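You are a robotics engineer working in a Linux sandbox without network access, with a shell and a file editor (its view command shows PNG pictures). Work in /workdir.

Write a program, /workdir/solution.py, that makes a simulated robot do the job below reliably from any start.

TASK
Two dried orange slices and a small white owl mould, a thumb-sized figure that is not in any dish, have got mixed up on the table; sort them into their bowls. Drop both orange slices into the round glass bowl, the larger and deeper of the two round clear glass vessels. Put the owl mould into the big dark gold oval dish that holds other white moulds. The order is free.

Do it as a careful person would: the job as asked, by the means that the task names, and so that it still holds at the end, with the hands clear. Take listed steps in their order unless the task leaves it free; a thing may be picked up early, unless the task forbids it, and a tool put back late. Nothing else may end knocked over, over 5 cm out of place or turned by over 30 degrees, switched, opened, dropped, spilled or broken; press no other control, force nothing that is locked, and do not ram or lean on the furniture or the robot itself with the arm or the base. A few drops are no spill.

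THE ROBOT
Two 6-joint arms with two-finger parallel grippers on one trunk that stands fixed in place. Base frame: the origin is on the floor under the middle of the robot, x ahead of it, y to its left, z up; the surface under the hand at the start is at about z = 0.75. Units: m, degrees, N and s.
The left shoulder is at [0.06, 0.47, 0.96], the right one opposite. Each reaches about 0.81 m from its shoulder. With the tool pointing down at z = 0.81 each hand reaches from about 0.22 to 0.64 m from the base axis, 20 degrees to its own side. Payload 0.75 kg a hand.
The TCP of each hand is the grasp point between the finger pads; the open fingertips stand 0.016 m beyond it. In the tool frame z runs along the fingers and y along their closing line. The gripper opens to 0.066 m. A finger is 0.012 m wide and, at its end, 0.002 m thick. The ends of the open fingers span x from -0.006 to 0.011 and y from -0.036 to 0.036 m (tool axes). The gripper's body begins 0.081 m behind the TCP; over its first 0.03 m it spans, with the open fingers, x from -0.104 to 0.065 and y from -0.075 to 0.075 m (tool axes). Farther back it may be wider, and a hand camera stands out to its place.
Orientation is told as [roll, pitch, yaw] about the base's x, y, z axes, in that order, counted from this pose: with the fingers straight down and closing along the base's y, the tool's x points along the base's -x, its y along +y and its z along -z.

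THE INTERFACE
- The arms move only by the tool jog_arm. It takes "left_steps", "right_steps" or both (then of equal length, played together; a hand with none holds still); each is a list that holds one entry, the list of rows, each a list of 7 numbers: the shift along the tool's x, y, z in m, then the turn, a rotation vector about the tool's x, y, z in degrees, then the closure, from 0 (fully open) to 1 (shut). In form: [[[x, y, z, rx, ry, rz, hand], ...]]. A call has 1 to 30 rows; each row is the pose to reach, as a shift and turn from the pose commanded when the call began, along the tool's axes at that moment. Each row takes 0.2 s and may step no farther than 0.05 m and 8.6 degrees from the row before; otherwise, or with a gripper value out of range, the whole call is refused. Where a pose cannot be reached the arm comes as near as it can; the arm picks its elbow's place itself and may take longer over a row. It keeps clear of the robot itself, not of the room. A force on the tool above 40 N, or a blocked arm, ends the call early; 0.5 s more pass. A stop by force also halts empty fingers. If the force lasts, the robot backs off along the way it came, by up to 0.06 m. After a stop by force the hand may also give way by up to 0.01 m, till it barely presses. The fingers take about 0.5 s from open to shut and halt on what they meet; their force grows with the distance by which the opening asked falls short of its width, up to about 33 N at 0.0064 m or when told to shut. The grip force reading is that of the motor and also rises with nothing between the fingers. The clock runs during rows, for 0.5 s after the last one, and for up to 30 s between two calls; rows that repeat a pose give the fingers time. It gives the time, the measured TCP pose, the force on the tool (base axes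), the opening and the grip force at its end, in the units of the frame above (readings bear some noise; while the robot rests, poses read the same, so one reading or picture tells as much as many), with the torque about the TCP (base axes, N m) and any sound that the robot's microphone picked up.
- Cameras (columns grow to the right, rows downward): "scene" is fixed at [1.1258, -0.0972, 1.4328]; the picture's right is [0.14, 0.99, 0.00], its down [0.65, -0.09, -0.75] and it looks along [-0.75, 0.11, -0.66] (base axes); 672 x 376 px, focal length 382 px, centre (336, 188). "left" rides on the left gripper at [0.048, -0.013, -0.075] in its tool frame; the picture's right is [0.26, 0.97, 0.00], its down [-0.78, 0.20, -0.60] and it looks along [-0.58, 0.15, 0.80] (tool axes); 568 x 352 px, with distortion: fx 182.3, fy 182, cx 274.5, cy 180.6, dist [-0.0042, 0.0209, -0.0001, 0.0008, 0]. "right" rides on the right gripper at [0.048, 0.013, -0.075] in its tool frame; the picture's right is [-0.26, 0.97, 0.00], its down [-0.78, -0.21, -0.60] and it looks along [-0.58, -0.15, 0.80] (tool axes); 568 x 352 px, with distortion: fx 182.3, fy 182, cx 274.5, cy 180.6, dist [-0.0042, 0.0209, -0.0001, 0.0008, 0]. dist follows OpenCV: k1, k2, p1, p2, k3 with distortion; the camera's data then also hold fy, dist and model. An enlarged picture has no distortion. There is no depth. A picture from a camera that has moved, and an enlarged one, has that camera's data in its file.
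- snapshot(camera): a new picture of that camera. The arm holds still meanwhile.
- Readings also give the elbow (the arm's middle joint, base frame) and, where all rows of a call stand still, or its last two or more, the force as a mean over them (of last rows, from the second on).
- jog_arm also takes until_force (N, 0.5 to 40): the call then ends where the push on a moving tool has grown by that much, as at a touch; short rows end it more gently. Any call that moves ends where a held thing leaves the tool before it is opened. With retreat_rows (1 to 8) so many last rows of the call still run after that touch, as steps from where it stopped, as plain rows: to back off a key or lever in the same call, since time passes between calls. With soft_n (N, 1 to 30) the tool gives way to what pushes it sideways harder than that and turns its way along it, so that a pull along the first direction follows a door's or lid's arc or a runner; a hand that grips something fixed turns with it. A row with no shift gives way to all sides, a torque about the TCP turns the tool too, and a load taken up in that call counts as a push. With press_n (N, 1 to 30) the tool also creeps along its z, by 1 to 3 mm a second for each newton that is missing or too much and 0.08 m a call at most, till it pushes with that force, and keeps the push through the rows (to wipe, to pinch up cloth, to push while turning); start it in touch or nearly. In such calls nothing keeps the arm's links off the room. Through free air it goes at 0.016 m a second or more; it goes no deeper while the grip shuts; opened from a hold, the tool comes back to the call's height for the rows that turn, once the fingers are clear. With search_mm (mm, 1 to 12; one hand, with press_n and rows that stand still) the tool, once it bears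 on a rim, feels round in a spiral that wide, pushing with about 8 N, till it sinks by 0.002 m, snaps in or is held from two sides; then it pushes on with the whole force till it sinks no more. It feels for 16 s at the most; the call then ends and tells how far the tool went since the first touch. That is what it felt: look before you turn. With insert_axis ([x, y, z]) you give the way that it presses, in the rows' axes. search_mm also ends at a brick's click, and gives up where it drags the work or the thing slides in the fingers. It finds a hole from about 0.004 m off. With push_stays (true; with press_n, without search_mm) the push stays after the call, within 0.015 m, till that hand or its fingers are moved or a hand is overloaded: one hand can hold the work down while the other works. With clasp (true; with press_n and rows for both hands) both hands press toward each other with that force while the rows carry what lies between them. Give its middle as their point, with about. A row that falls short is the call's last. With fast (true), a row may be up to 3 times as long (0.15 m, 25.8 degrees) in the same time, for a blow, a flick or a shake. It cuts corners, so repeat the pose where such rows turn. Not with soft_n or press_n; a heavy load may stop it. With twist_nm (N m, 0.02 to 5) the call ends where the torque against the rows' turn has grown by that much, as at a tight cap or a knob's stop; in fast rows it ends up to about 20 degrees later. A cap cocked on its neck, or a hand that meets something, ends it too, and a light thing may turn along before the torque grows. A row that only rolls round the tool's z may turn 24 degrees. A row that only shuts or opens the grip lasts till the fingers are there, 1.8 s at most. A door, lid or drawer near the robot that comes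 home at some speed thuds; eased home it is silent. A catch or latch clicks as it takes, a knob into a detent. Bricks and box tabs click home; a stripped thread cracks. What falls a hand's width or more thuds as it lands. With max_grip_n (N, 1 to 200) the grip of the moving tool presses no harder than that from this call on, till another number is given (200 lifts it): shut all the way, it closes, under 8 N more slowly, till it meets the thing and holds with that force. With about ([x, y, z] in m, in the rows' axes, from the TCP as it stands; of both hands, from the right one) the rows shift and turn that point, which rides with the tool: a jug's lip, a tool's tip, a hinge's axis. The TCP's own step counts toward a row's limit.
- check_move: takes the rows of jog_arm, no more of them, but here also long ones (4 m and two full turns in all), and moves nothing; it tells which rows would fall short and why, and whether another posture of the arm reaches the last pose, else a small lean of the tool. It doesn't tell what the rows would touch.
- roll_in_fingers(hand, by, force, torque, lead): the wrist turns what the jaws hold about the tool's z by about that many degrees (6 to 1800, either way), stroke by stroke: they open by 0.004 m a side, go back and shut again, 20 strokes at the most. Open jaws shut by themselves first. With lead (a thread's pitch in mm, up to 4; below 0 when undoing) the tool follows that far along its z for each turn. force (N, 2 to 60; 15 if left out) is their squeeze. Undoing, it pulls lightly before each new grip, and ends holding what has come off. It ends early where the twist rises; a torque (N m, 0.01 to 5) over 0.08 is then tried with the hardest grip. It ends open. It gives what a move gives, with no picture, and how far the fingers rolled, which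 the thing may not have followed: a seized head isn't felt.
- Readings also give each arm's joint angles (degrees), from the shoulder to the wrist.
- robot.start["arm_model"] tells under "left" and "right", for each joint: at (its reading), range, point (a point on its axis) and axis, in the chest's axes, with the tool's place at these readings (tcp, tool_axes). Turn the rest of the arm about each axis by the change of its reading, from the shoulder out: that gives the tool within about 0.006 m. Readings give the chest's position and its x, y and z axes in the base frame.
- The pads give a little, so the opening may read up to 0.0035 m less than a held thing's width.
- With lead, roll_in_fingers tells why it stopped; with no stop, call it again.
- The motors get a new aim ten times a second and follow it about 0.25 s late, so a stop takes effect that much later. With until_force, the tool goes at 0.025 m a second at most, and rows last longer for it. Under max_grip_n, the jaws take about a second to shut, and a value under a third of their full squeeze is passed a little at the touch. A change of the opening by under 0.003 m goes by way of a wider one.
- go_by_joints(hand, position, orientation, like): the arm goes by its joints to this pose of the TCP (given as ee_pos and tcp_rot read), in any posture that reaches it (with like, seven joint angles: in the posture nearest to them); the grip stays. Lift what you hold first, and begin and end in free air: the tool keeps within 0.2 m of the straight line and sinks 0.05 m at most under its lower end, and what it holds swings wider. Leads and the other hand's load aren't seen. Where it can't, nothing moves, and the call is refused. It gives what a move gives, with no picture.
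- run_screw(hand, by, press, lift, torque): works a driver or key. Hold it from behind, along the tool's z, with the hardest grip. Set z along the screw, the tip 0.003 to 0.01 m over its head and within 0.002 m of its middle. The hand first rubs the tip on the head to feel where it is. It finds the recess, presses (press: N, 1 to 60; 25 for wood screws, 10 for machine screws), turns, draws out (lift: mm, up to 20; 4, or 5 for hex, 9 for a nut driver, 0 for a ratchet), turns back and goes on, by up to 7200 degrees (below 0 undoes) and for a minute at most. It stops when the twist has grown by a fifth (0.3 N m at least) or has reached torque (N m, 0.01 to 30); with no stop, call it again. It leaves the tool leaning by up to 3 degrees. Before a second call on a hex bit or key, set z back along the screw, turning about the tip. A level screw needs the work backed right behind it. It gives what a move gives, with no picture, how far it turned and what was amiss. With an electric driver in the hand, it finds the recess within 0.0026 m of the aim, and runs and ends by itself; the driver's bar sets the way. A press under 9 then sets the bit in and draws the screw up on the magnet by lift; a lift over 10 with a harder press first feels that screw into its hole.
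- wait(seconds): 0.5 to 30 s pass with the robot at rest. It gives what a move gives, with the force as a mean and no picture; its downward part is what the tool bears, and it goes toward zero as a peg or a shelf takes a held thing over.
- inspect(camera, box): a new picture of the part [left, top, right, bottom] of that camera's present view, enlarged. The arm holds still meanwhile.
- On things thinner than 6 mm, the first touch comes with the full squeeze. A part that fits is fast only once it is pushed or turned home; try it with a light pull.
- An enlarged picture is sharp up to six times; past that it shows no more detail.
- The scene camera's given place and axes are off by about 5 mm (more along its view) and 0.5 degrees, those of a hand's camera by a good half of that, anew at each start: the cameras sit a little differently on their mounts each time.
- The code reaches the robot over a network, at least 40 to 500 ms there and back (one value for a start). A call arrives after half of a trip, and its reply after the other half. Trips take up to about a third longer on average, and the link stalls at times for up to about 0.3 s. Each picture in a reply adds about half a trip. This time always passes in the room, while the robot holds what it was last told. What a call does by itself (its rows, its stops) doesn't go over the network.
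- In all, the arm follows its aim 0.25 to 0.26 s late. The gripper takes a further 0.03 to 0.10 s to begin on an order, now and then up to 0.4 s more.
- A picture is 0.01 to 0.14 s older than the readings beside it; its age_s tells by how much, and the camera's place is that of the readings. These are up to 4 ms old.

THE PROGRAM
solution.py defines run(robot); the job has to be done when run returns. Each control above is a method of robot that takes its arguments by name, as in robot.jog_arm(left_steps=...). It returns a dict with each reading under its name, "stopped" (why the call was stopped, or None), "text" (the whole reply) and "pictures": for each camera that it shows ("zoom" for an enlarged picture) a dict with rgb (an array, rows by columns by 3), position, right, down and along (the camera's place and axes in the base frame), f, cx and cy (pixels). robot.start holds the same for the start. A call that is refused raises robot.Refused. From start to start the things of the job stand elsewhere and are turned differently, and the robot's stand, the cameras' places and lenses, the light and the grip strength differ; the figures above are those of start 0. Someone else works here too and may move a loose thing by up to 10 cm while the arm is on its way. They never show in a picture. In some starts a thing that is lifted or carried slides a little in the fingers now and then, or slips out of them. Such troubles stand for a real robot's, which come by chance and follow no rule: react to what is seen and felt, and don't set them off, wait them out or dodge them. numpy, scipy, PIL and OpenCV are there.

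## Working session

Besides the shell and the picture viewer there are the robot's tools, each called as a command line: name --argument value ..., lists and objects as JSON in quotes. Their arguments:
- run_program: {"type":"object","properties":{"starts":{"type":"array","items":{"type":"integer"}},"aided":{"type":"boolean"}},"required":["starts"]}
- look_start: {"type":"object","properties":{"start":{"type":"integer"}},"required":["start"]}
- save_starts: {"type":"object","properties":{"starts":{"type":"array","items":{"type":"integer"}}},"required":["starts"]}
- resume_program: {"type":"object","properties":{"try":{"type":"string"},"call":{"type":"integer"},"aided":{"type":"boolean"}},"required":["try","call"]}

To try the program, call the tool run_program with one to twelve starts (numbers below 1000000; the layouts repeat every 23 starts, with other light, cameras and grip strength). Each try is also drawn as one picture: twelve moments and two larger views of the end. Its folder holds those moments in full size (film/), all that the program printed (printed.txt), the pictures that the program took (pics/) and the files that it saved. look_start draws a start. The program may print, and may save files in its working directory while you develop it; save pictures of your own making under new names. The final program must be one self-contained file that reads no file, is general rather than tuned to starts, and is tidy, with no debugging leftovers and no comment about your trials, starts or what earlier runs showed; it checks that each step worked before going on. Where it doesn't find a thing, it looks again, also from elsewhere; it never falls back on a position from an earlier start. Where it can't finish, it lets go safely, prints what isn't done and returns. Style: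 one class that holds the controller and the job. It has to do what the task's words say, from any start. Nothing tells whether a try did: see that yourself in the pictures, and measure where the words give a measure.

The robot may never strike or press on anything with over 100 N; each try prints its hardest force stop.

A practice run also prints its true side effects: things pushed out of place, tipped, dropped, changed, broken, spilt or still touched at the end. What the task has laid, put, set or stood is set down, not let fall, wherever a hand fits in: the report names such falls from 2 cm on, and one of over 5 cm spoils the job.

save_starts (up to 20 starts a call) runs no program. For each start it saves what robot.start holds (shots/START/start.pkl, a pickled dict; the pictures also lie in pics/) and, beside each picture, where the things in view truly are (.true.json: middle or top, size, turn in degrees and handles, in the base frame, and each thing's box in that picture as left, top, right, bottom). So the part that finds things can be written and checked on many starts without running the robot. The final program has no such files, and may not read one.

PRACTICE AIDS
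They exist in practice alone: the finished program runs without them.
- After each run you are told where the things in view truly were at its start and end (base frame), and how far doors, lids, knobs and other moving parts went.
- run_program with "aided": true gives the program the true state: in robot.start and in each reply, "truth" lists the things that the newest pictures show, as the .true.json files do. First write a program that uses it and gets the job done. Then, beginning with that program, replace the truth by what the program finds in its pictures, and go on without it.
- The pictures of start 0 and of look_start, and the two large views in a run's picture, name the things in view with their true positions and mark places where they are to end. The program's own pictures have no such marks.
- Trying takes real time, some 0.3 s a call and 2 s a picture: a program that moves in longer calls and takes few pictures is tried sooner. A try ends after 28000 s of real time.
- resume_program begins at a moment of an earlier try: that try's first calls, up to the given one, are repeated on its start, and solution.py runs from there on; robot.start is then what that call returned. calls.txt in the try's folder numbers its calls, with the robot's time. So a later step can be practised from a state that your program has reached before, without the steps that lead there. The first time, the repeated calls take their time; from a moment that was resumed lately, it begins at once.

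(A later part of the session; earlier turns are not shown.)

View /workdir/dev/a.png

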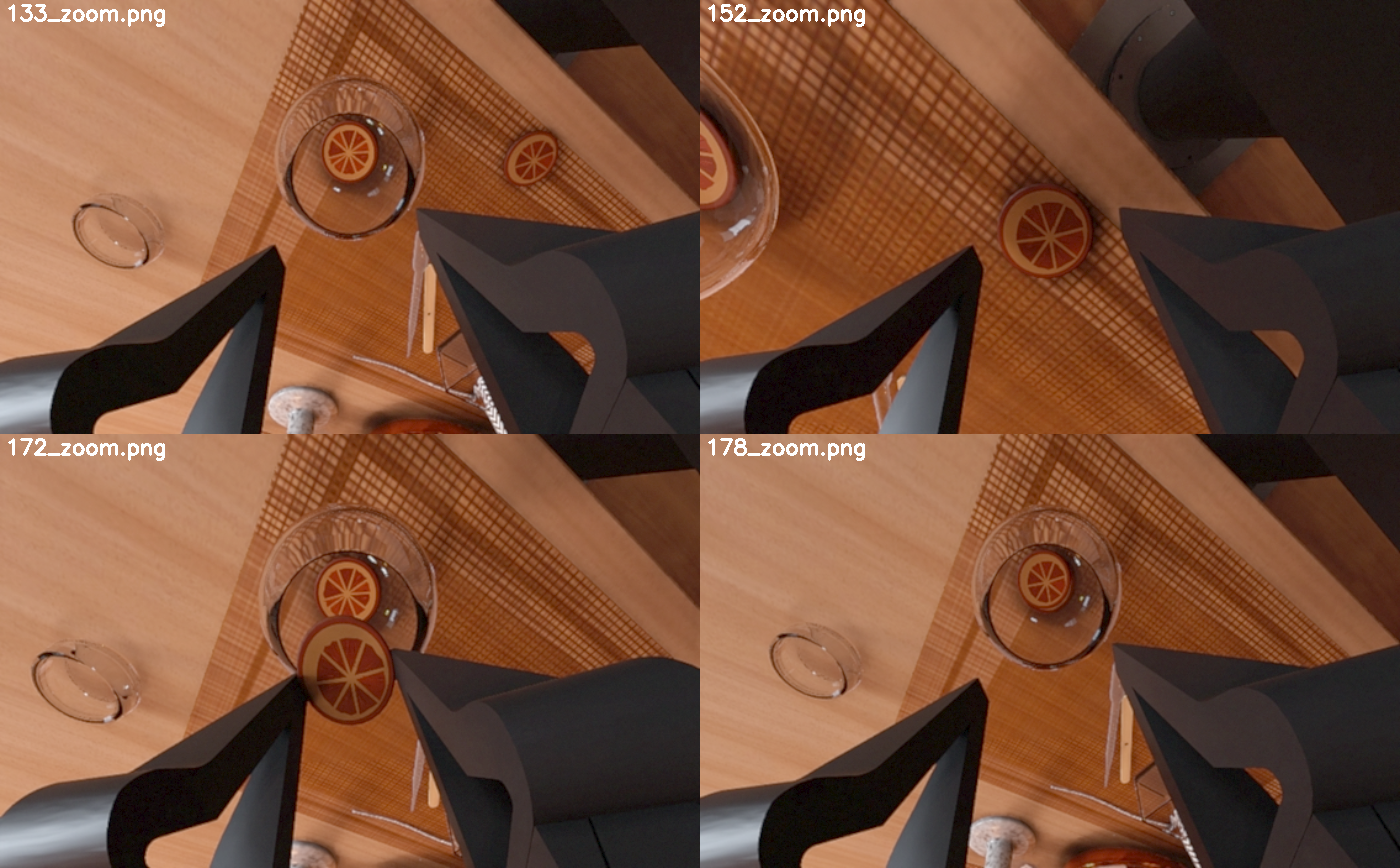

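run_program --starts '[112,113,114,115,116,117,118,119,120,121,122,123]'

```text
start 112: the program ran to its end; ended at 312 s after 168 calls; force stops 0; side effects: none; picture: runs/030_start112/film.png
truly, at the start (base frame, m): owl mould middle [0.213, 0.147, 0.778], turned 98.0 degrees; oval dish middle [0.617, 0.134, 0.77], turned -100.0 degrees; dried orange slice middle [0.342, 0.105, 0.753], turned -177.0 degrees; round glass bowl middle [0.409, -0.223, 0.787], turned -42.0 degrees; dried orange slice middle [0.247, -0.177, 0.753], turned -42.0 degrees; paper cup middle [0.442, 0.089, 0.796], turned 108.0 degrees; fragrance bottle cap middle [0.467, 0.154, 0.806], turned -98.0 degrees; fragrance bottle middle [0.467, 0.154, 0.78], turned -98.0 degrees; square glass middle [0.41, 0.0, 0.78], turned -93.0 degrees; place mat middle [0.377, -0.051, 0.751], turned -90.0 degrees; long candle wick middle [0.482, -0.016, 0.757], turned -85.0 degrees; wooden wick holder middle [0.398, -0.065, 0.752], turned 38.0 degrees; paper towel middle [0.321, 0.344, 0.751], its own corners [[0.212, 0.233, 0.754], [0.428, 0.231, 0.753], [0.43, 0.455, 0.757], [0.214, 0.458, 0.754]], 100% lying open; pipette middle [0.394, -0.088, 0.758], turned 33.0 degrees; paper towel middle [0.331, 0.355, 0.75], its own corners [[0.271, 0.212, 0.75], [0.477, 0.302, 0.75], [0.391, 0.499, 0.752], [0.185, 0.409, 0.748]], 100% lying open; taper candle middle [0.613, -0.103, 0.962], turned -90.0 degrees
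truly, at the end (base frame, m): owl mould middle [0.621, 0.18, 0.779], turned -131.0 degrees; oval dish middle [0.617, 0.134, 0.77], turned -100.0 degrees; dried orange slice middle [0.41, -0.223, 0.757], turned 175.0 degrees; round glass bowl middle [0.409, -0.224, 0.787], turned -42.0 degrees; paper towel middle [0.321, 0.344, 0.751], its own corners [[0.212, 0.233, 0.754], [0.428, 0.231, 0.753], [0.43, 0.455, 0.757], [0.214, 0.458, 0.754]], 100% lying open; paper towel middle [0.331, 0.355, 0.75], its own corners [[0.271, 0.212, 0.75], [0.477, 0.302, 0.75], [0.391, 0.499, 0.752], [0.185, 0.409, 0.748]], 100% lying open; pipette middle [0.394, -0.089, 0.758], turned 33.0 degrees; fragrance bottle cap middle [0.468, 0.153, 0.806], turned -98.0 degrees; paper cup middle [0.442, 0.088, 0.796], turned 108.0 degrees; place mat middle [0.378, -0.051, 0.751], turned -90.0 degrees; fragrance bottle middle [0.468, 0.153, 0.78], turned -98.0 degrees; wooden wick holder middle [0.399, -0.066, 0.752], turned 38.0 degrees; tealight glass middle [0.453, -0.34, 0.764], turned -90.0 degrees

start 113: the program ran to its end; ended at 322 s after 168 calls; force stops 0; side effects: none; picture: runs/030_start113/film.png
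truly, at the start (base frame, m): owl mould middle [0.394, 0.147, 0.779], turned -115.0 degrees; oval dish middle [0.667, 0.134, 0.77], turned -100.0 degrees; dried orange slice middle [0.316, 0.031, 0.753], turned -175.0 degrees; round glass bowl middle [0.499, -0.224, 0.787], turned 122.0 degrees; dried orange slice middle [0.336, -0.085, 0.753], turned -7.0 degrees; paper cup middle [0.492, 0.089, 0.796], turned 108.0 degrees; fragrance bottle cap middle [0.517, 0.154, 0.806], turned -98.0 degrees; pipette middle [0.444, -0.088, 0.758], turned 33.0 degrees; fragrance bottle middle [0.517, 0.154, 0.78], turned -98.0 degrees; square glass middle [0.46, 0.0, 0.78], turned -93.0 degrees; place mat middle [0.427, -0.051, 0.751], turned -90.0 degrees; wooden wick holder middle [0.448, -0.065, 0.752], turned 38.0 degrees; paper towel middle [0.371, 0.344, 0.751], its own corners [[0.262, 0.233, 0.754], [0.478, 0.231, 0.753], [0.48, 0.455, 0.757], [0.264, 0.458, 0.754]], 100% lying open; taper candle middle [0.663, -0.103, 0.962], turned -90.0 degrees; paper towel middle [0.381, 0.355, 0.75], its own corners [[0.321, 0.212, 0.75], [0.527, 0.302, 0.75], [0.441, 0.499, 0.752], [0.235, 0.409, 0.748]], 100% lying open; long candle wick middle [0.532, -0.016, 0.757], turned -85.0 degrees
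truly, at the end (base frame, m): owl mould middle [0.66, 0.197, 0.779], turned -104.0 degrees; oval dish middle [0.667, 0.134, 0.77], turned -100.0 degrees; dried orange slice middle [0.501, -0.226, 0.757], turned 148.0 degrees; round glass bowl middle [0.5, -0.224, 0.787], turned 122.0 degrees; dried orange slice middle [0.499, -0.224, 0.761], turned -17.0 degrees; paper towel middle [0.371, 0.344, 0.751], its own corners [[0.262, 0.233, 0.754], [0.478, 0.231, 0.753], [0.48, 0.455, 0.757], [0.264, 0.458, 0.754]], 100% lying open; paper towel middle [0.381, 0.355, 0.75], its own corners [[0.321, 0.212, 0.75], [0.527, 0.302, 0.75], [0.441, 0.499, 0.752], [0.235, 0.409, 0.748]], 100% lying open; pipette middle [0.445, -0.088, 0.758], turned 33.0 degrees

start 114: the program ran to its end; ended at 276 s after 147 calls; force stops 0; side effects: none; picture: runs/030_start114/film.png
truly, at the start (base frame, m): owl mould middle [0.328, 0.084, 0.779], turned 117.0 degrees; oval dish middle [0.667, 0.134, 0.77], turned -100.0 degrees; dried orange slice middle [0.331, 0.01, 0.753], turned -176.0 degrees; round glass bowl middle [0.362, -0.218, 0.787], turned -84.0 degrees; dried orange slice middle [0.307, -0.081, 0.753], turned -88.0 degrees; paper cup middle [0.492, 0.089, 0.796], turned 108.0 degrees; fragrance bottle cap middle [0.517, 0.154, 0.806], turned -98.0 degrees; square glass middle [0.459, 0.0, 0.78], turned -93.0 degrees; fragrance bottle middle [0.517, 0.154, 0.78], turned -98.0 degrees; place mat middle [0.427, -0.051, 0.751], turned -90.0 degrees; pipette middle [0.444, -0.088, 0.758], turned 33.0 degrees; wooden wick holder middle [0.448, -0.065, 0.752], turned 38.0 degrees; long candle wick middle [0.532, -0.016, 0.757], turned -85.0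 degrees; paper towel middle [0.371, 0.344, 0.751], its own corners [[0.262, 0.233, 0.754], [0.478, 0.231, 0.753], [0.48, 0.456, 0.757], [0.264, 0.458, 0.754]], 100% lying open; paper towel middle [0.381, 0.355, 0.75], its own corners [[0.321, 0.212, 0.75], [0.527, 0.302, 0.75], [0.441, 0.499, 0.752], [0.235, 0.409, 0.748]], 100% lying open; taper candle middle [0.663, -0.103, 0.962], turned -90.0 degrees
truly, at the end (base frame, m): owl mould middle [0.656, 0.188, 0.779], turned 162.0 degrees; oval dish middle [0.667, 0.134, 0.77], turned -100.0 degrees; dried orange slice middle [0.353, -0.218, 0.757], turned 164.0 degrees; round glass bowl middle [0.357, -0.213, 0.787], turned -84.0 degrees; dried orange slice middle [0.359, -0.217, 0.761], turned -107.0 degrees; paper towel middle [0.371, 0.344, 0.751], its own corners [[0.262, 0.233, 0.754], [0.478, 0.231, 0.753], [0.48, 0.456, 0.757], [0.264, 0.458, 0.754]], 100% lying open; paper towel middle [0.381, 0.355, 0.75], its own corners [[0.321, 0.212, 0.75], [0.527, 0.302, 0.75], [0.441, 0.499, 0.752], [0.235, 0.409, 0.748]], 100% lying open; pipette middle [0.439, -0.084, 0.758], turned 33.0 degrees

start 115: the program ran to its end; ended at 391 s after 206 calls; force stops 0; side effects: none; picture: runs/030_start115/film.png
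truly, at the start (base frame, m): owl mould middle [0.305, 0.016, 0.779], turned -7.0 degrees; oval dish middle [0.667, 0.134, 0.77], turned -100.0 degrees; dried orange slice middle [0.385, 0.033, 0.753], turned -4.0 degrees; round glass bowl middle [0.523, -0.226, 0.787], turned 76.0 degrees; dried orange slice middle [0.334, -0.043, 0.753], turned 176.0 degrees; pipette middle [0.444, -0.088, 0.758], turned 33.0 degrees; paper cup middle [0.492, 0.089, 0.796], turned 108.0 degrees; place mat middle [0.427, -0.051, 0.751], turned -90.0 degrees; fragrance bottle cap middle [0.517, 0.154, 0.806], turned -98.0 degrees; square glass middle [0.46, 0.0, 0.78], turned -93.0 degrees; wooden wick holder middle [0.448, -0.065, 0.752], turned 38.0 degrees; fragrance bottle middle [0.517, 0.154, 0.78], turned -98.0 degrees; paper towel middle [0.371, 0.344, 0.751], its own corners [[0.262, 0.233, 0.754], [0.478, 0.231, 0.753], [0.48, 0.456, 0.757], [0.264, 0.458, 0.754]], 100% lying open; taper candle middle [0.663, -0.103, 0.962], turned -90.0 degrees; paper towel middle [0.381, 0.355, 0.75], its own corners [[0.321, 0.212, 0.75], [0.527, 0.302, 0.75], [0.441, 0.499, 0.752], [0.235, 0.409, 0.748]], 100% lying open; long candle wick middle [0.532, -0.016, 0.757], turned -85.0 degrees
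truly, at the end (base frame, m): owl mould middle [0.654, 0.192, 0.779], turned 36.0 degrees; oval dish middle [0.667, 0.134, 0.77], turned -100.0 degrees; dried orange slice middle [0.522, -0.221, 0.757], turned 24.0 degrees; round glass bowl middle [0.521, -0.221, 0.787], turned 76.0 degrees; dried orange slice middle [0.52, -0.222, 0.761], turned -178.0 degrees; paper towel middle [0.371, 0.344, 0.751], its own corners [[0.262, 0.233, 0.754], [0.478, 0.231, 0.753], [0.48, 0.456, 0.757], [0.264, 0.458, 0.754]], 100% lying open; paper towel middle [0.381, 0.355, 0.75], its own corners [[0.321, 0.212, 0.75], [0.527, 0.302, 0.75], [0.441, 0.499, 0.752], [0.235, 0.409, 0.748]], 100% lying open; pipette middle [0.443, -0.082, 0.758], turned 33.0 degrees
Looking again: the slice is not seen where it was

start 116: the program ran to its end; ended at 247 s after 148 calls; force stops 0; side effects: none; picture: runs/030_start116/film.png
truly, at the start (base frame, m): owl mould middle [0.32, 0.044, 0.779], turned -65.0 degrees; oval dish middle [0.589, 0.283, 0.77], turned -55.0 degrees; dried orange slice middle [0.461, -0.041, 0.753], turned -137.0 degrees; round glass bowl middle [0.611, -0.209, 0.787], turned 141.0 degrees; dried orange slice middle [0.385, -0.027, 0.753], turned 78.0 degrees; fragrance bottle cap middle [0.469, 0.192, 0.806], turned -53.0 degrees; paper cup middle [0.497, 0.128, 0.796], turned 153.0 degrees; fragrance bottle middle [0.469, 0.192, 0.78], turned -53.0 degrees; paper towel middle [0.231, 0.223, 0.751], its own corners [[0.233, 0.068, 0.754], [0.387, 0.219, 0.753], [0.229, 0.378, 0.757], [0.075, 0.228, 0.754]], 100% lying open; paper towel middle [0.23, 0.238, 0.75], its own corners [[0.289, 0.094, 0.75], [0.371, 0.303, 0.75],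 [0.171, 0.382, 0.752], [0.089, 0.173, 0.748]], 100% lying open; square glass middle [0.537, 0.043, 0.78], turned -47.0 degrees; long candle wick middle [0.6, 0.082, 0.757], turned -40.0 degrees; place mat middle [0.55, -0.016, 0.751], turned -45.0 degrees; wooden wick holder middle [0.575, -0.012, 0.752], turned 83.0 degrees; pipette middle [0.588, -0.031, 0.758], turned 78.0 degrees; small block mould middle [0.608, 0.289, 0.765], turned 31.0 degrees
truly, at the end (base frame, m): owl mould middle [0.546, 0.335, 0.779], turned -17.0 degrees; oval dish middle [0.589, 0.283, 0.77], turned -55.0 degrees; dried orange slice middle [0.614, -0.208, 0.757], turned -138.0 degrees; round glass bowl middle [0.611, -0.209, 0.787], turned 141.0 degrees; dried orange slice middle [0.613, -0.209, 0.761], turned 72.0 degrees; paper towel middle [0.23, 0.238, 0.75], its own corners [[0.289, 0.094, 0.75], [0.371, 0.303, 0.75], [0.171, 0.382, 0.752], [0.089, 0.173, 0.748]], 100% lying open; paper towel middle [0.231, 0.223, 0.751], its own corners [[0.233, 0.068, 0.754], [0.387, 0.219, 0.753], [0.229, 0.378, 0.757], [0.075, 0.228, 0.754]], 100% lying open; place mat middle [0.001, 0.494, 0.751], turned -45.0 degrees; fragrance bottle cap middle [0.469, 0.191, 0.806], turned -53.0 degrees; fragrance bottle middle [0.469, 0.191, 0.78], turned -53.0 degrees; chocolate bar mould middle [0.346, 0.499, 0.753], turned -24.0 degrees

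start 117: the program ran to its end; ended at 311 s after 154 calls; force stops 0; side effects: none; picture: runs/030_start117/film.png
truly, at the start (base frame, m): owl mould middle [0.244, 0.052, 0.779], turned 97.0 degrees; oval dish middle [0.617, 0.084, 0.77], turned -100.0 degrees; dried orange slice middle [0.246, -0.074, 0.753], turned 67.0 degrees; round glass bowl middle [0.458, -0.274, 0.787], turned -1.0 degrees; dried orange slice middle [0.249, -0.145, 0.753], turned -19.0 degrees; paper cup middle [0.442, 0.039, 0.796], turned 108.0 degrees; fragrance bottle cap middle [0.467, 0.104, 0.806], turned -98.0 degrees; fragrance bottle middle [0.467, 0.104, 0.78], turned -98.0 degrees; square glass middle [0.41, -0.05, 0.78], turned -93.0 degrees; long candle wick middle [0.482, -0.066, 0.757], turned -85.0 degrees; place mat middle [0.377, -0.101, 0.751], turned -90.0 degrees; wooden wick holder middle [0.398, -0.115, 0.752], turned 38.0 degrees; paper towel middle [0.321, 0.294, 0.751], its own corners [[0.212, 0.183, 0.754], [0.428, 0.181, 0.753], [0.43, 0.406, 0.757], [0.214, 0.408, 0.754]], 100% lying open; paper towel middle [0.331, 0.305, 0.75], its own corners [[0.271, 0.162, 0.75], [0.477, 0.252, 0.75], [0.391, 0.449, 0.752], [0.185, 0.359, 0.748]], 100% lying open; pipette middle [0.394, -0.138, 0.758], turned 33.0 degrees; taper candle middle [0.613, -0.153, 0.962], turned -90.0 degrees
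truly, at the end (base frame, m): owl mould middle [0.598, 0.134, 0.779], turned 178.0 degrees; oval dish middle [0.617, 0.084, 0.77], turned -100.0 degrees; dried orange slice middle [0.46, -0.272, 0.757], turned 32.0 degrees; round glass bowl middle [0.458, -0.273, 0.787], turned -1.0 degrees; paper towel middle [0.321, 0.294, 0.751], its own corners [[0.212, 0.183, 0.754], [0.428, 0.181, 0.753], [0.43, 0.406, 0.757], [0.214, 0.408, 0.754]], 100% lying open; paper towel middle [0.331, 0.305, 0.75], its own corners [[0.271, 0.162, 0.75], [0.477, 0.252, 0.75], [0.391, 0.449, 0.752], [0.185, 0.359, 0.748]], 100% lying open; pipette middle [0.395, -0.137, 0.758], turned 33.0 degrees; place mat middle [0.378, -0.1, 0.751], turned -90.0 degrees; wooden wick holder middle [0.399, -0.114, 0.752], turned 38.0 degrees; fragrance bottle cap middle [0.468, 0.105, 0.806], turned -98.0 degrees; square glass middle [0.41, -0.049, 0.78], turned -93.0 degrees; paper cup middle [0.443, 0.04, 0.796], turned 108.0 degrees

start 118: the program ran to its end; ended at 274 s after 156 calls; force stops 0; side effects: none; picture: runs/030_start118/film.png
truly, at the start (base frame, m): owl mould middle [0.368, 0.112, 0.779], turned 96.0 degrees; oval dish middle [0.667, 0.184, 0.77], turned -100.0 degrees; dried orange slice middle [0.313, -0.047, 0.753], turned 62.0 degrees; round glass bowl middle [0.345, -0.172, 0.787], turned 160.0 degrees; dried orange slice middle [0.331, 0.024, 0.753], turned -132.0 degrees; paper cup middle [0.492, 0.139, 0.796], turned 108.0 degrees; pipette middle [0.444, -0.038, 0.758], turned 33.0 degrees; square glass middle [0.46, 0.05, 0.78], turned -93.0 degrees; fragrance bottle cap middle [0.517, 0.204, 0.806], turned -98.0 degrees; place mat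 middle [0.427, -0.001, 0.751], turned -90.0 degrees; wooden wick holder middle [0.448, -0.015, 0.752], turned 38.0 degrees; fragrance bottle middle [0.517, 0.204, 0.78], turned -98.0 degrees; taper candle middle [0.663, -0.053, 0.962], turned -90.0 degrees; long candle wick middle [0.532, 0.034, 0.757], turned -85.0 degrees; tealight glass middle [0.503, -0.29, 0.764], turned -90.0 degrees; paper towel middle [0.371, 0.394, 0.751], its own corners [[0.262, 0.283, 0.754], [0.478, 0.281, 0.753], [0.48, 0.505, 0.757], [0.264, 0.508, 0.754]], 100% lying open
truly, at the end (base frame, m): owl mould middle [0.636, 0.209, 0.779], turned 142.0 degrees; oval dish middle [0.667, 0.184, 0.77], turned -100.0 degrees; dried orange slice middle [0.343, -0.173, 0.757], turned 49.0 degrees; round glass bowl middle [0.345, -0.172, 0.787], turned 160.0 degrees; dried orange slice middle [0.34, -0.18, 0.761], turned -146.0 degrees; paper towel middle [0.371, 0.394, 0.751], its own corners [[0.262, 0.283, 0.754], [0.478, 0.281, 0.753], [0.48, 0.505, 0.757], [0.264, 0.508, 0.754]], 100% lying open; paper towel middle [0.381, 0.405, 0.75], its own corners [[0.321, 0.262, 0.75], [0.527, 0.352, 0.75], [0.441, 0.549, 0.752], [0.235, 0.459, 0.748]], 100% lying open

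start 119: the program ran to its end; ended at 346 s after 178 calls; force stops 0; side effects: none; picture: runs/030_start119/film.png
truly, at the start (base frame, m): owl mould middle [0.221, 0.149, 0.779], turned -122.0 degrees; oval dish middle [0.567, 0.134, 0.77], turned -100.0 degrees; dried orange slice middle [0.292, 0.024, 0.753], turned 173.0 degrees; round glass bowl middle [0.276, -0.228, 0.787], turned -83.0 degrees; dried orange slice middle [0.23, -0.133, 0.753], turned -99.0 degrees; fragrance bottle cap middle [0.417, 0.154, 0.806], turned -98.0 degrees; paper cup middle [0.392, 0.089, 0.796], turned 108.0 degrees; fragrance bottle middle [0.417, 0.154, 0.78], turned -98.0 degrees; taper candle middle [0.563, -0.103, 0.962], turned -90.0 degrees; square glass middle [0.359, 0.0, 0.78], turned -93.0 degrees; pipette middle [0.344, -0.088, 0.758], turned 33.0 degrees; long candle wick middle [0.432, -0.016, 0.757], turned -85.0 degrees; wooden wick holder middle [0.348, -0.065, 0.752], turned 38.0 degrees; place mat middle [0.327, -0.051, 0.751], turned -90.0 degrees; paper towel middle [0.271, 0.344, 0.751], its own corners [[0.162, 0.233, 0.754], [0.378, 0.231, 0.753], [0.38, 0.455, 0.757], [0.164, 0.458, 0.754]], 100% lying open; paper towel middle [0.281, 0.355, 0.75], its own corners [[0.221, 0.212, 0.75], [0.427, 0.302, 0.75], [0.341, 0.499, 0.752], [0.135, 0.409, 0.748]], 100% lying open
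truly, at the end (base frame, m): owl mould middle [0.547, 0.175, 0.779], turned -24.0 degrees; oval dish middle [0.567, 0.134, 0.77], turned -100.0 degrees; dried orange slice middle [0.277, -0.223, 0.761], turned -136.0 degrees; round glass bowl middle [0.275, -0.229, 0.787], turned -83.0 degrees; paper towel middle [0.271, 0.344, 0.751], its own corners [[0.162, 0.233, 0.754], [0.378, 0.231, 0.753], [0.38, 0.455, 0.757], [0.164, 0.458, 0.754]], 100% lying open; paper towel middle [0.281, 0.355, 0.75], its own corners [[0.221, 0.212, 0.75], [0.427, 0.302, 0.75], [0.341, 0.499, 0.752], [0.135, 0.409, 0.748]], 100% lying open; pipette middle [0.343, -0.088, 0.758], turned 33.0 degrees; fragrance bottle cap middle [0.416, 0.153, 0.806], turned -98.0 degrees; paper cup middle [0.391, 0.088, 0.796], turned 108.0 degrees; fragrance bottle middle [0.416, 0.153, 0.78], turned -98.0 degrees; tealight glass middle [0.403, -0.34, 0.764], turned -90.0 degrees; place mat middle [0.326, -0.051, 0.751], turned -90.0 degrees; wooden wick holder middle [0.348, -0.065, 0.752], turned 38.0 degrees; square glass middle [0.358, 0.0, 0.78], turned -92.0 degrees
Looking again: the owl is not seen where it was

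start 120: the program ran to its end; ended at 418 s after 218 calls; force stops 0; side effects: none; picture: runs/030_start120/film.png
truly, at the start (base frame, m): owl mould middle [0.261, 0.166, 0.779], turned 139.0 degrees; oval dish middle [0.617, 0.184, 0.77], turned -100.0 degrees; dried orange slice middle [0.324, 0.087, 0.753], turned -24.0 degrees; round glass bowl middle [0.297, -0.165, 0.787], turned 3.0 degrees; dried orange slice middle [0.282, -0.072, 0.753], turned 24.0 degrees; pipette middle [0.394, -0.038, 0.758], turned 33.0 degrees; place mat middle [0.377, -0.001, 0.751], turned -90.0 degrees; wooden wick holder middle [0.398, -0.015, 0.752], turned 38.0 degrees; square glass middle [0.409, 0.05, 0.78], turned -93.0 degrees; taper candle middle [0.613, -0.053, 0.962], turned -90.0 degrees; fragrance bottle cap middle [0.467, 0.204, 0.806], turned -98.0 degrees; paper cup middle [0.442, 0.139, 0.796], turned 108.0 degrees; long candle wick middle [0.482, 0.034, 0.757], turned -85.0 degrees; fragrance bottle middle [0.467, 0.204, 0.78], turned -98.0 degrees; tealight glass middle [0.453, -0.29, 0.764], turned -90.0 degrees; candlestick middle [0.613, -0.053, 0.818], turned -60.0 degrees
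truly, at the end (base frame, m): owl mould middle [0.605, 0.267, 0.779], turned -147.0 degrees; oval dish middle [0.617, 0.184, 0.77], turned -100.0 degrees; dried orange slice middle [0.288, -0.168, 0.757], turned 10.0 degrees; round glass bowl middle [0.293, -0.164, 0.787], turned 3.0 degrees; dried orange slice middle [0.294, -0.163, 0.761], turned -7.0 degrees; paper towel middle [0.321, 0.394, 0.751], its own corners [[0.212, 0.283, 0.754], [0.428, 0.281, 0.753], [0.43, 0.506, 0.757], [0.214, 0.508, 0.754]], 100% lying open; paper towel middle [0.331, 0.405, 0.75], its own corners [[0.271, 0.262, 0.75], [0.477, 0.352, 0.75], [0.391, 0.549, 0.752], [0.185, 0.459, 0.748]], 100% lying open; paper cup middle [0.438, 0.139, 0.796], turned 108.0 degrees; fragrance bottle cap middle [0.464, 0.204, 0.806], turned -98.0 degrees; pipette middle [0.391, -0.037, 0.758], turned 33.0 degrees; tealight glass middle [0.453, -0.29, 0.764], turned -90.0 degrees; fragrance bottle middle [0.464, 0.204, 0.78], turned -98.0 degrees; square glass middle [0.405, 0.051, 0.78], turned -93.0 degrees

start 121: the program ran to its end; ended at 329 s after 207 calls; force stops 0; side effects: none; picture: runs/030_start121/film.png
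truly, at the start (base frame, m): owl mould middle [0.401, 0.205, 0.779], turned 150.0 degrees; oval dish middle [0.667, 0.184, 0.77], turned -100.0 degrees; dried orange slice middle [0.323, 0.07, 0.753], turned 162.0 degrees; round glass bowl middle [0.404, -0.178, 0.787], turned -53.0 degrees; dried orange slice middle [0.307, -0.075, 0.753], turned 7.0 degrees; fragrance bottle cap middle [0.517, 0.204, 0.806], turned -98.0 degrees; paper cup middle [0.492, 0.139, 0.796], turned 108.0 degrees; pipette middle [0.444, -0.038, 0.758], turned 33.0 degrees; fragrance bottle middle [0.517, 0.204, 0.78], turned -98.0 degrees; place mat middle [0.427, -0.001, 0.751], turned -90.0 degrees; paper towel middle [0.371, 0.394, 0.751], its own corners [[0.262, 0.283, 0.754], [0.478, 0.281, 0.753], [0.48, 0.505, 0.757], [0.264, 0.508, 0.754]], 100% lying open; wooden wick holder middle [0.448, -0.015, 0.752], turned 38.0 degrees; square glass middle [0.46, 0.05, 0.78], turned -93.0 degrees; paper towel middle [0.381, 0.405, 0.75], its own corners [[0.321, 0.262, 0.75], [0.527, 0.352, 0.75], [0.441, 0.549, 0.752], [0.235, 0.459, 0.748]], 100% lying open; taper candle middle [0.663, -0.053, 0.962], turned -90.0 degrees; long candle wick middle [0.532, 0.034, 0.757], turned -85.0 degrees
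truly, at the end (base frame, m): owl mould middle [0.642, 0.234, 0.779], turned 167.0 degrees; oval dish middle [0.667, 0.184, 0.77], turned -100.0 degrees; dried orange slice middle [0.402, -0.179, 0.757], turned 139.0 degrees; round glass bowl middle [0.403, -0.176, 0.787], turned -53.0 degrees; dried orange slice middle [0.401, -0.179, 0.761], turned -9.0 degrees; paper towel middle [0.371, 0.394, 0.751], its own corners [[0.262, 0.283, 0.754], [0.478, 0.281, 0.753], [0.48, 0.505, 0.757], [0.264, 0.508, 0.754]], 100% lying open; paper towel middle [0.381, 0.405, 0.75], its own corners [[0.321, 0.262, 0.75], [0.527, 0.352, 0.75], [0.441, 0.549, 0.752], [0.235, 0.459, 0.748]], 100% lying open; paper cup middle [0.489, 0.141, 0.796], turned 108.0 degrees

start 122: the program ran to its end; ended at 278 s after 171 calls; force stops 0; side effects: none; picture: runs/030_start122/film.png
truly, at the start (base frame, m): owl mould middle [0.397, 0.167, 0.779], turned 157.0 degrees; oval dish middle [0.667, 0.184, 0.77], turned -100.0 degrees; dried orange slice middle [0.303, 0.203, 0.753], turned 26.0 degrees; round glass bowl middle [0.342, -0.161, 0.787], turned 177.0 degrees; dried orange slice middle [0.299, -0.048, 0.753], turned -105.0 degrees; pipette middle [0.444, -0.038, 0.758], turned 33.0 degrees; place mat middle [0.427, -0.001, 0.751], turned -90.0 degrees; wooden wick holder middle [0.448, -0.015, 0.752], turned 38.0 degrees; square glass middle [0.46, 0.05, 0.78], turned -93.0 degrees; taper candle middle [0.663, -0.053, 0.962], turned -90.0 degrees; paper cup middle [0.492, 0.139, 0.796], turned 108.0 degrees; long candle wick middle [0.532, 0.034, 0.757], turned -85.0 degrees; fragrance bottle cap middle [0.517, 0.204, 0.806], turned -98.0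 degrees; tealight glass middle [0.503, -0.29, 0.764], turned -90.0 degrees; candlestick middle [0.663, -0.053, 0.818], turned -60.0 degrees; fragrance bottle middle [0.517, 0.204, 0.78], turned -98.0 degrees
truly, at the end (base frame, m): owl mould middle [0.663, 0.236, 0.779], turned 154.0 degrees; oval dish middle [0.667, 0.184, 0.77], turned -100.0 degrees; dried orange slice middle [0.342, -0.159, 0.757], turned -91.0 degrees; round glass bowl middle [0.34, -0.161, 0.787], turned 177.0 degrees; dried orange slice middle [0.341, -0.162, 0.761], turned -133.0 degrees; paper towel middle [0.371, 0.394, 0.751], its own corners [[0.262, 0.283, 0.754], [0.478, 0.281, 0.753], [0.48, 0.505, 0.757], [0.264, 0.508, 0.754]], 100% lying open; paper towel middle [0.381, 0.405, 0.75], its own corners [[0.321, 0.262, 0.75], [0.527, 0.352, 0.75], [0.441, 0.549, 0.752], [0.235, 0.459, 0.748]], 100% lying open

start 123: the program ran to its end; ended at 454 s after 254 calls; force stops 0; side effects: none; picture: runs/030_start123/film.png
truly, at the start (base frame, m): owl mould middle [0.517, 0.24, 0.778], turned -58.0 degrees; oval dish middle [0.717, 0.184, 0.77], turned -100.0 degrees; dried orange slice middle [0.457, 0.184, 0.753], turned 27.0 degrees; round glass bowl middle [0.408, -0.156, 0.787], turned 78.0 degrees; dried orange slice middle [0.359, -0.049, 0.753], turned 170.0 degrees; pipette middle [0.494, -0.038, 0.758], turned 33.0 degrees; place mat middle [0.477, -0.001, 0.751], turned -90.0 degrees; wooden wick holder middle [0.498, -0.015, 0.752], turned 38.0 degrees; paper cup middle [0.542, 0.139, 0.796], turned 108.0 degrees; square glass middle [0.51, 0.05, 0.78], turned -93.0 degrees; fragrance bottle cap middle [0.567, 0.204, 0.806], turned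 -98.0 degrees; fragrance bottle middle [0.567, 0.204, 0.78], turned -98.0 degrees; paper towel middle [0.421, 0.394, 0.751], its own corners [[0.312, 0.283, 0.754], [0.528, 0.281, 0.753], [0.53, 0.505, 0.757], [0.314, 0.508, 0.754]], 100% lying open; taper candle middle [0.713, -0.053, 0.962], turned -90.0 degrees; long candle wick middle [0.582, 0.034, 0.757], turned -85.0 degrees
truly, at the end (base frame, m): owl mould middle [0.682, 0.221, 0.779], turned -30.0 degrees; oval dish middle [0.717, 0.184, 0.77], turned -100.0 degrees; dried orange slice middle [0.405, -0.158, 0.761], turned 32.0 degrees; round glass bowl middle [0.408, -0.157, 0.787], turned 78.0 degrees; dried orange slice middle [0.404, -0.16, 0.757], turned 144.0 degrees; paper towel middle [0.421, 0.394, 0.751], its own corners [[0.312, 0.283, 0.754], [0.528, 0.281, 0.753], [0.53, 0.505, 0.757], [0.314, 0.508, 0.754]], 100% lying open
```

```bash
cd /workdir; for r in runs/030_*; do echo "== $r: $(cat $r/printed.txt | tr '\n' '|')"; done; cat runs/030_start112/pics/003_zoom.json; python3 - <<'E'
import cv2,numpy as np,glob,os,json
rows=[]
for s in (112,117,119):
    fs=sorted(glob.glob(f'runs/030_start{s}/pics/*_zoom.png'))
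    hand=[f for f in fs if json.load(open(f[:-4]+'.json'))['position'][2]<1.2]
    print(s,[os.path.basename(f)[:3] for f in hand][-14:])
    ims=[]
    for f in hand[-3:]:
        i=cv2.resize(cv2.imread(f),(600,372)); i=np.clip((i/255.)**0.7*255,0,255).astype(np.uint8)
        cv2.putText(i,f'{s} '+os.path.basename(f),(5,20),0,0.7,(255,255,255),2); ims.append(i)
    rows.append(np.hstack(ims))
cv2.imwrite('dev/a.png',np.vstack(rows))
E
```

```text
== runs/030_start112: 
== runs/030_start113: 
== runs/030_start114: 
== runs/030_start115: Looking again: the slice is not seen where it was|
== runs/030_start116: 
== runs/030_start117: 
== runs/030_start118: 
== runs/030_start119: Looking again: the owl is not seen where it was|
== runs/030_start120: 
== runs/030_start121: 
== runs/030_start122: 
== runs/030_start123: 
{"position": [0.7941, 0.6042, 1.4193], "right": [-0.8004, 0.5995, 0.0], "down": [0.3544, 0.4732, -0.8066], "along": [-0.4835, -0.6456, -0.5912], "f": 1264.9, "cx": 771.0, "cy": 201.5, "age_s": 0.11}112 ['054', '106', '109', '112', '128', '131', '133', '139', '156', '158', '160', '178', '180', '186']
117 ['055', '058', '105', '107', '109', '128', '130', '136', '148', '150', '152', '168', '170', '175']
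119 ['080', '082', '125', '127', '129', '146', '148', '154', '167', '169', '171', '187', '189', '194']
```

View /workdir/dev/a.png

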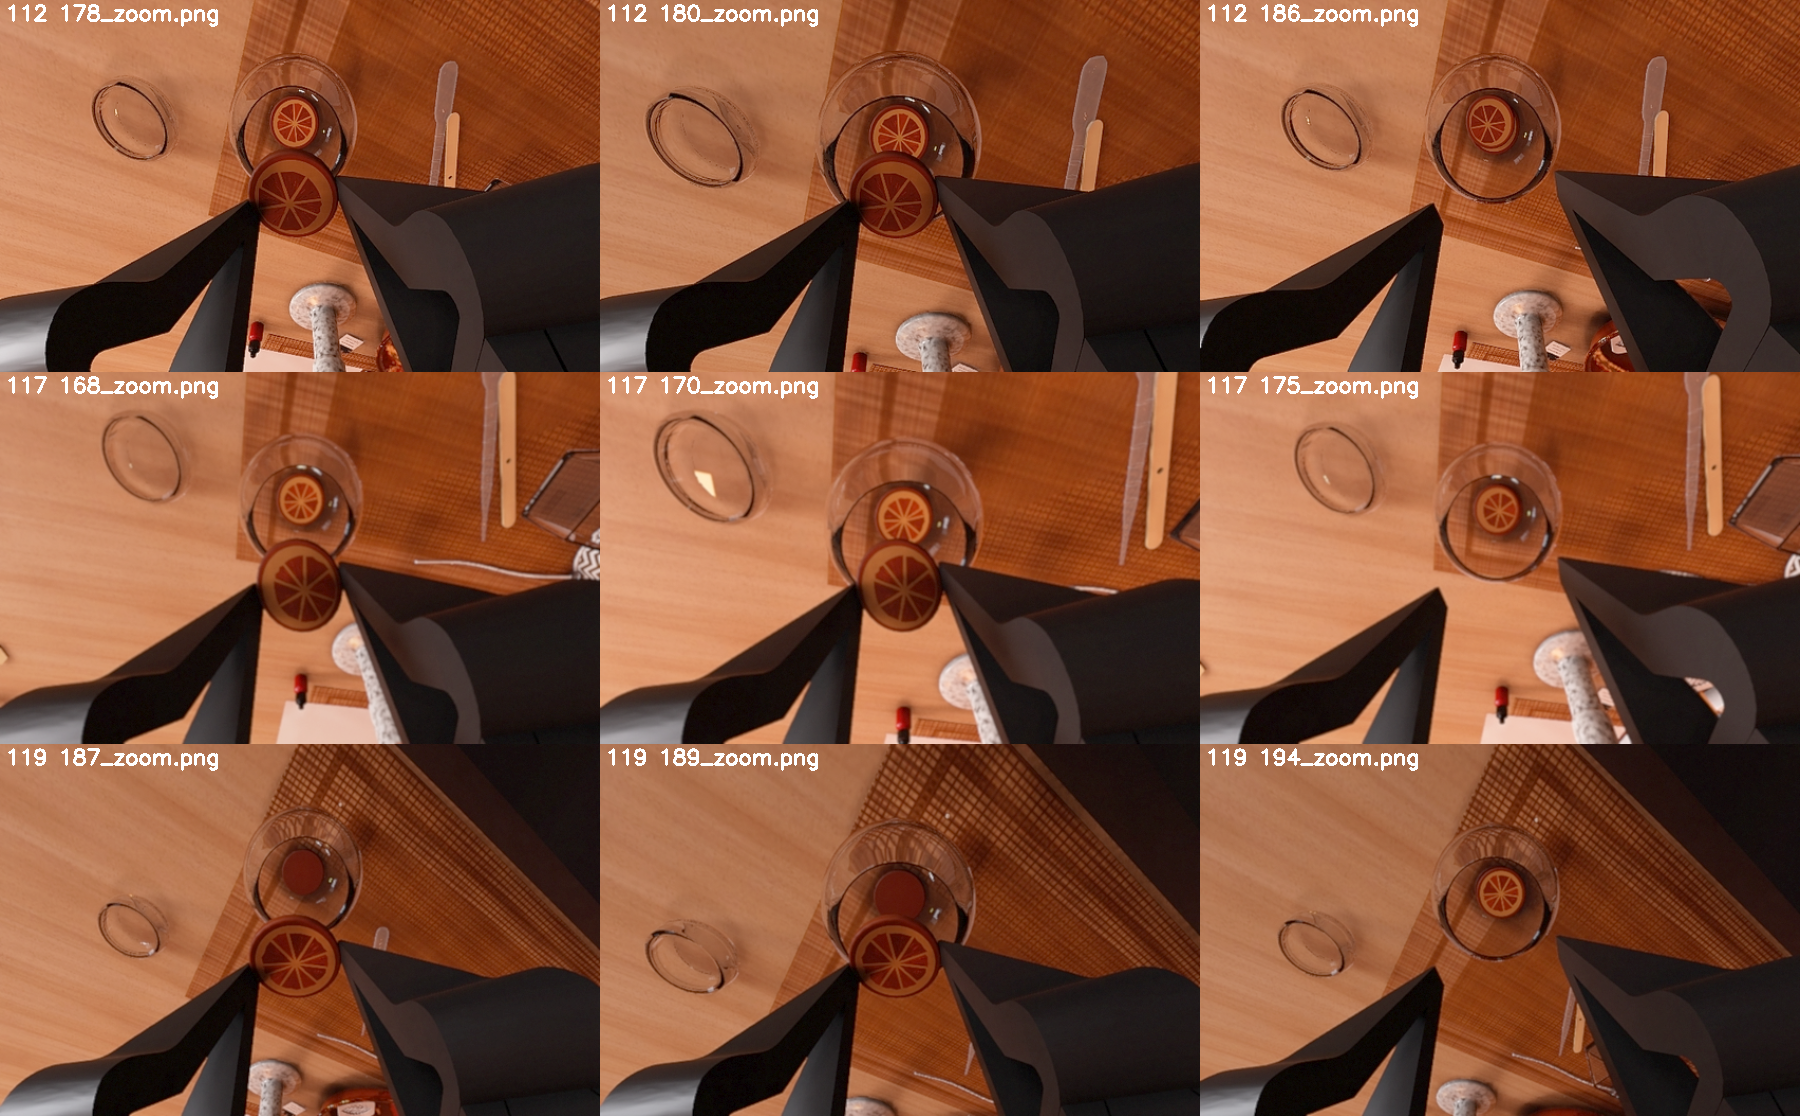

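```bash
cd /workdir; grep -n "wait" runs/030_start115/calls.txt runs/030_start119/calls.txt; python3 - <<'E'
import cv2,numpy as np,glob,os,json,re
rows=[]
for s in (115,119):
    d=f'runs/030_start{s}'
    calls=[l.split() for l in open(d+'/calls.txt') if l.strip() and l[0].isdigit()]
    w=[k for k,c in enumerate(calls) if c[-1]=='wait'][0]
    n=sum(c[-1]=='inspect' for c in calls[:w])
    fs=sorted(glob.glob(d+'/pics/*_zoom.png'))
    print(s,len(fs),sum(c[-1]=='inspect' for c in calls),n,os.path.basename(fs[n-1]))
    f=fs[n-1]; j=json.load(open(f[:-4]+'.json')); print(j)
    i=cv2.imread(f); print(i.shape)
    i=np.clip((i/255.)**0.7*255,0,255).astype(np.uint8)
    R=np.stack([j['right'],j['down'],j['along']],1)
    for p in ({115:[[.385,.033,.753],[.334,-.043,.753]],119:[[.221,.149,.779]]}[s]):
        l=(np.array(p)-j['position'])@R; px=l[:2]/l[2]*j['f']+[j['cx'],j['cy']]
        cv2.circle(i,tuple(int(v) for v in px),14,(0,255,0),2)
    i=cv2.resize(i,(800,496)); cv2.putText(i,f'{s} '+os.path.basename(f),(5,20),0,0.7,(255,255,255),2); rows.append(i)
cv2.imwrite('dev/a.png',np.hstack(rows))
E
```

```text
runs/030_start115/calls.txt:133:133 252.7 s wait
runs/030_start119/calls.txt:37:37 86.4 s wait
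115 90 90 59 157_zoom.png
{'position': [0.292, -0.0549, 0.8877], 'right': [-0.291, 0.9566, 0.0125], 'down': [0.7849, 0.2314, 0.5747], 'along': [0.5469, 0.177, -0.8183], 'f': 244.5, 'cx': 284.0, 'cy': 238.8, 'age_s': 0.048}
(351, 568, 3)
119 71 71 22 043_zoom.png
{'position': [0.1687, 0.1392, 0.9123], 'right': [-0.1908, 0.9811, -0.0316], 'down': [0.7974, 0.1737, 0.578], 'along': [0.5725, 0.0852, -0.8155], 'f': 244.5, 'cx': 284.0, 'cy': 238.8, 'age_s': 0.024}
(351, 568, 3)
```

View /workdir/dev/a.png

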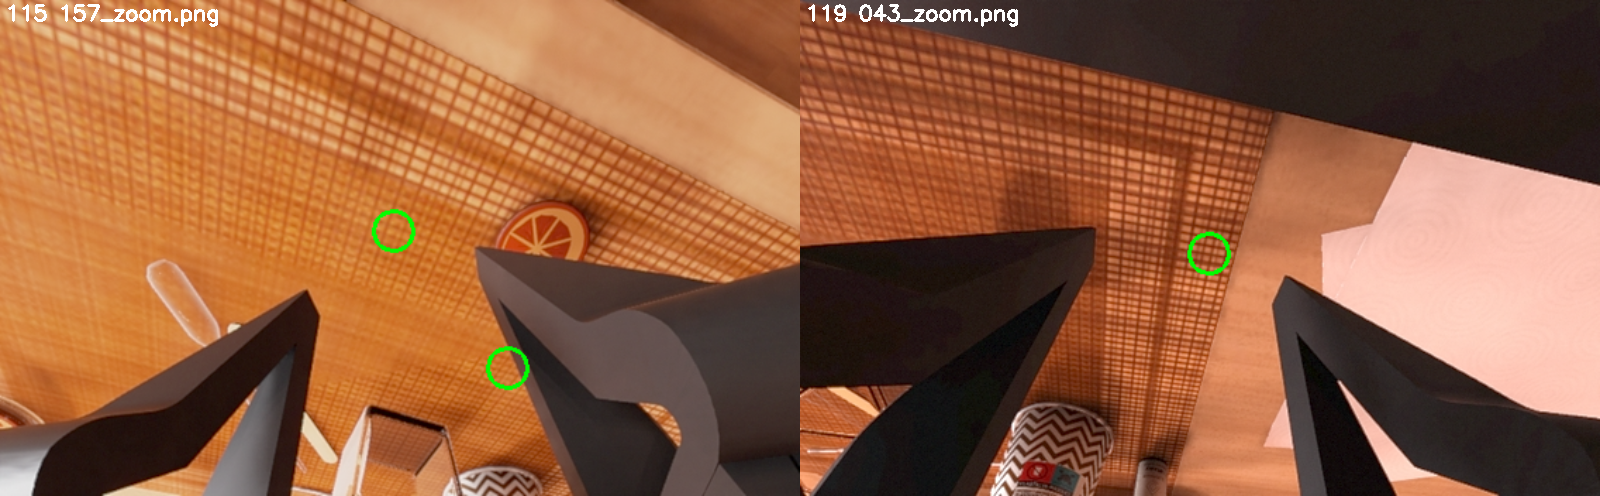

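```bash
cd /workdir; md5sum solution.py runs/029_start100/solution.py runs/030_start123/solution.py; grep -c "^class " solution.py; grep -n "print(" solution.py
```

```text
b487967e7825729728da5813f69ff71a  solution.py
b487967e7825729728da5813f69ff71a  runs/029_start100/solution.py
b487967e7825729728da5813f69ff71a  runs/030_start123/solution.py
1
1274:                print("Looking again:", setback)
1280:                print(f"Not done: {count} {kind} not seen to go into the {vessel}.")
```

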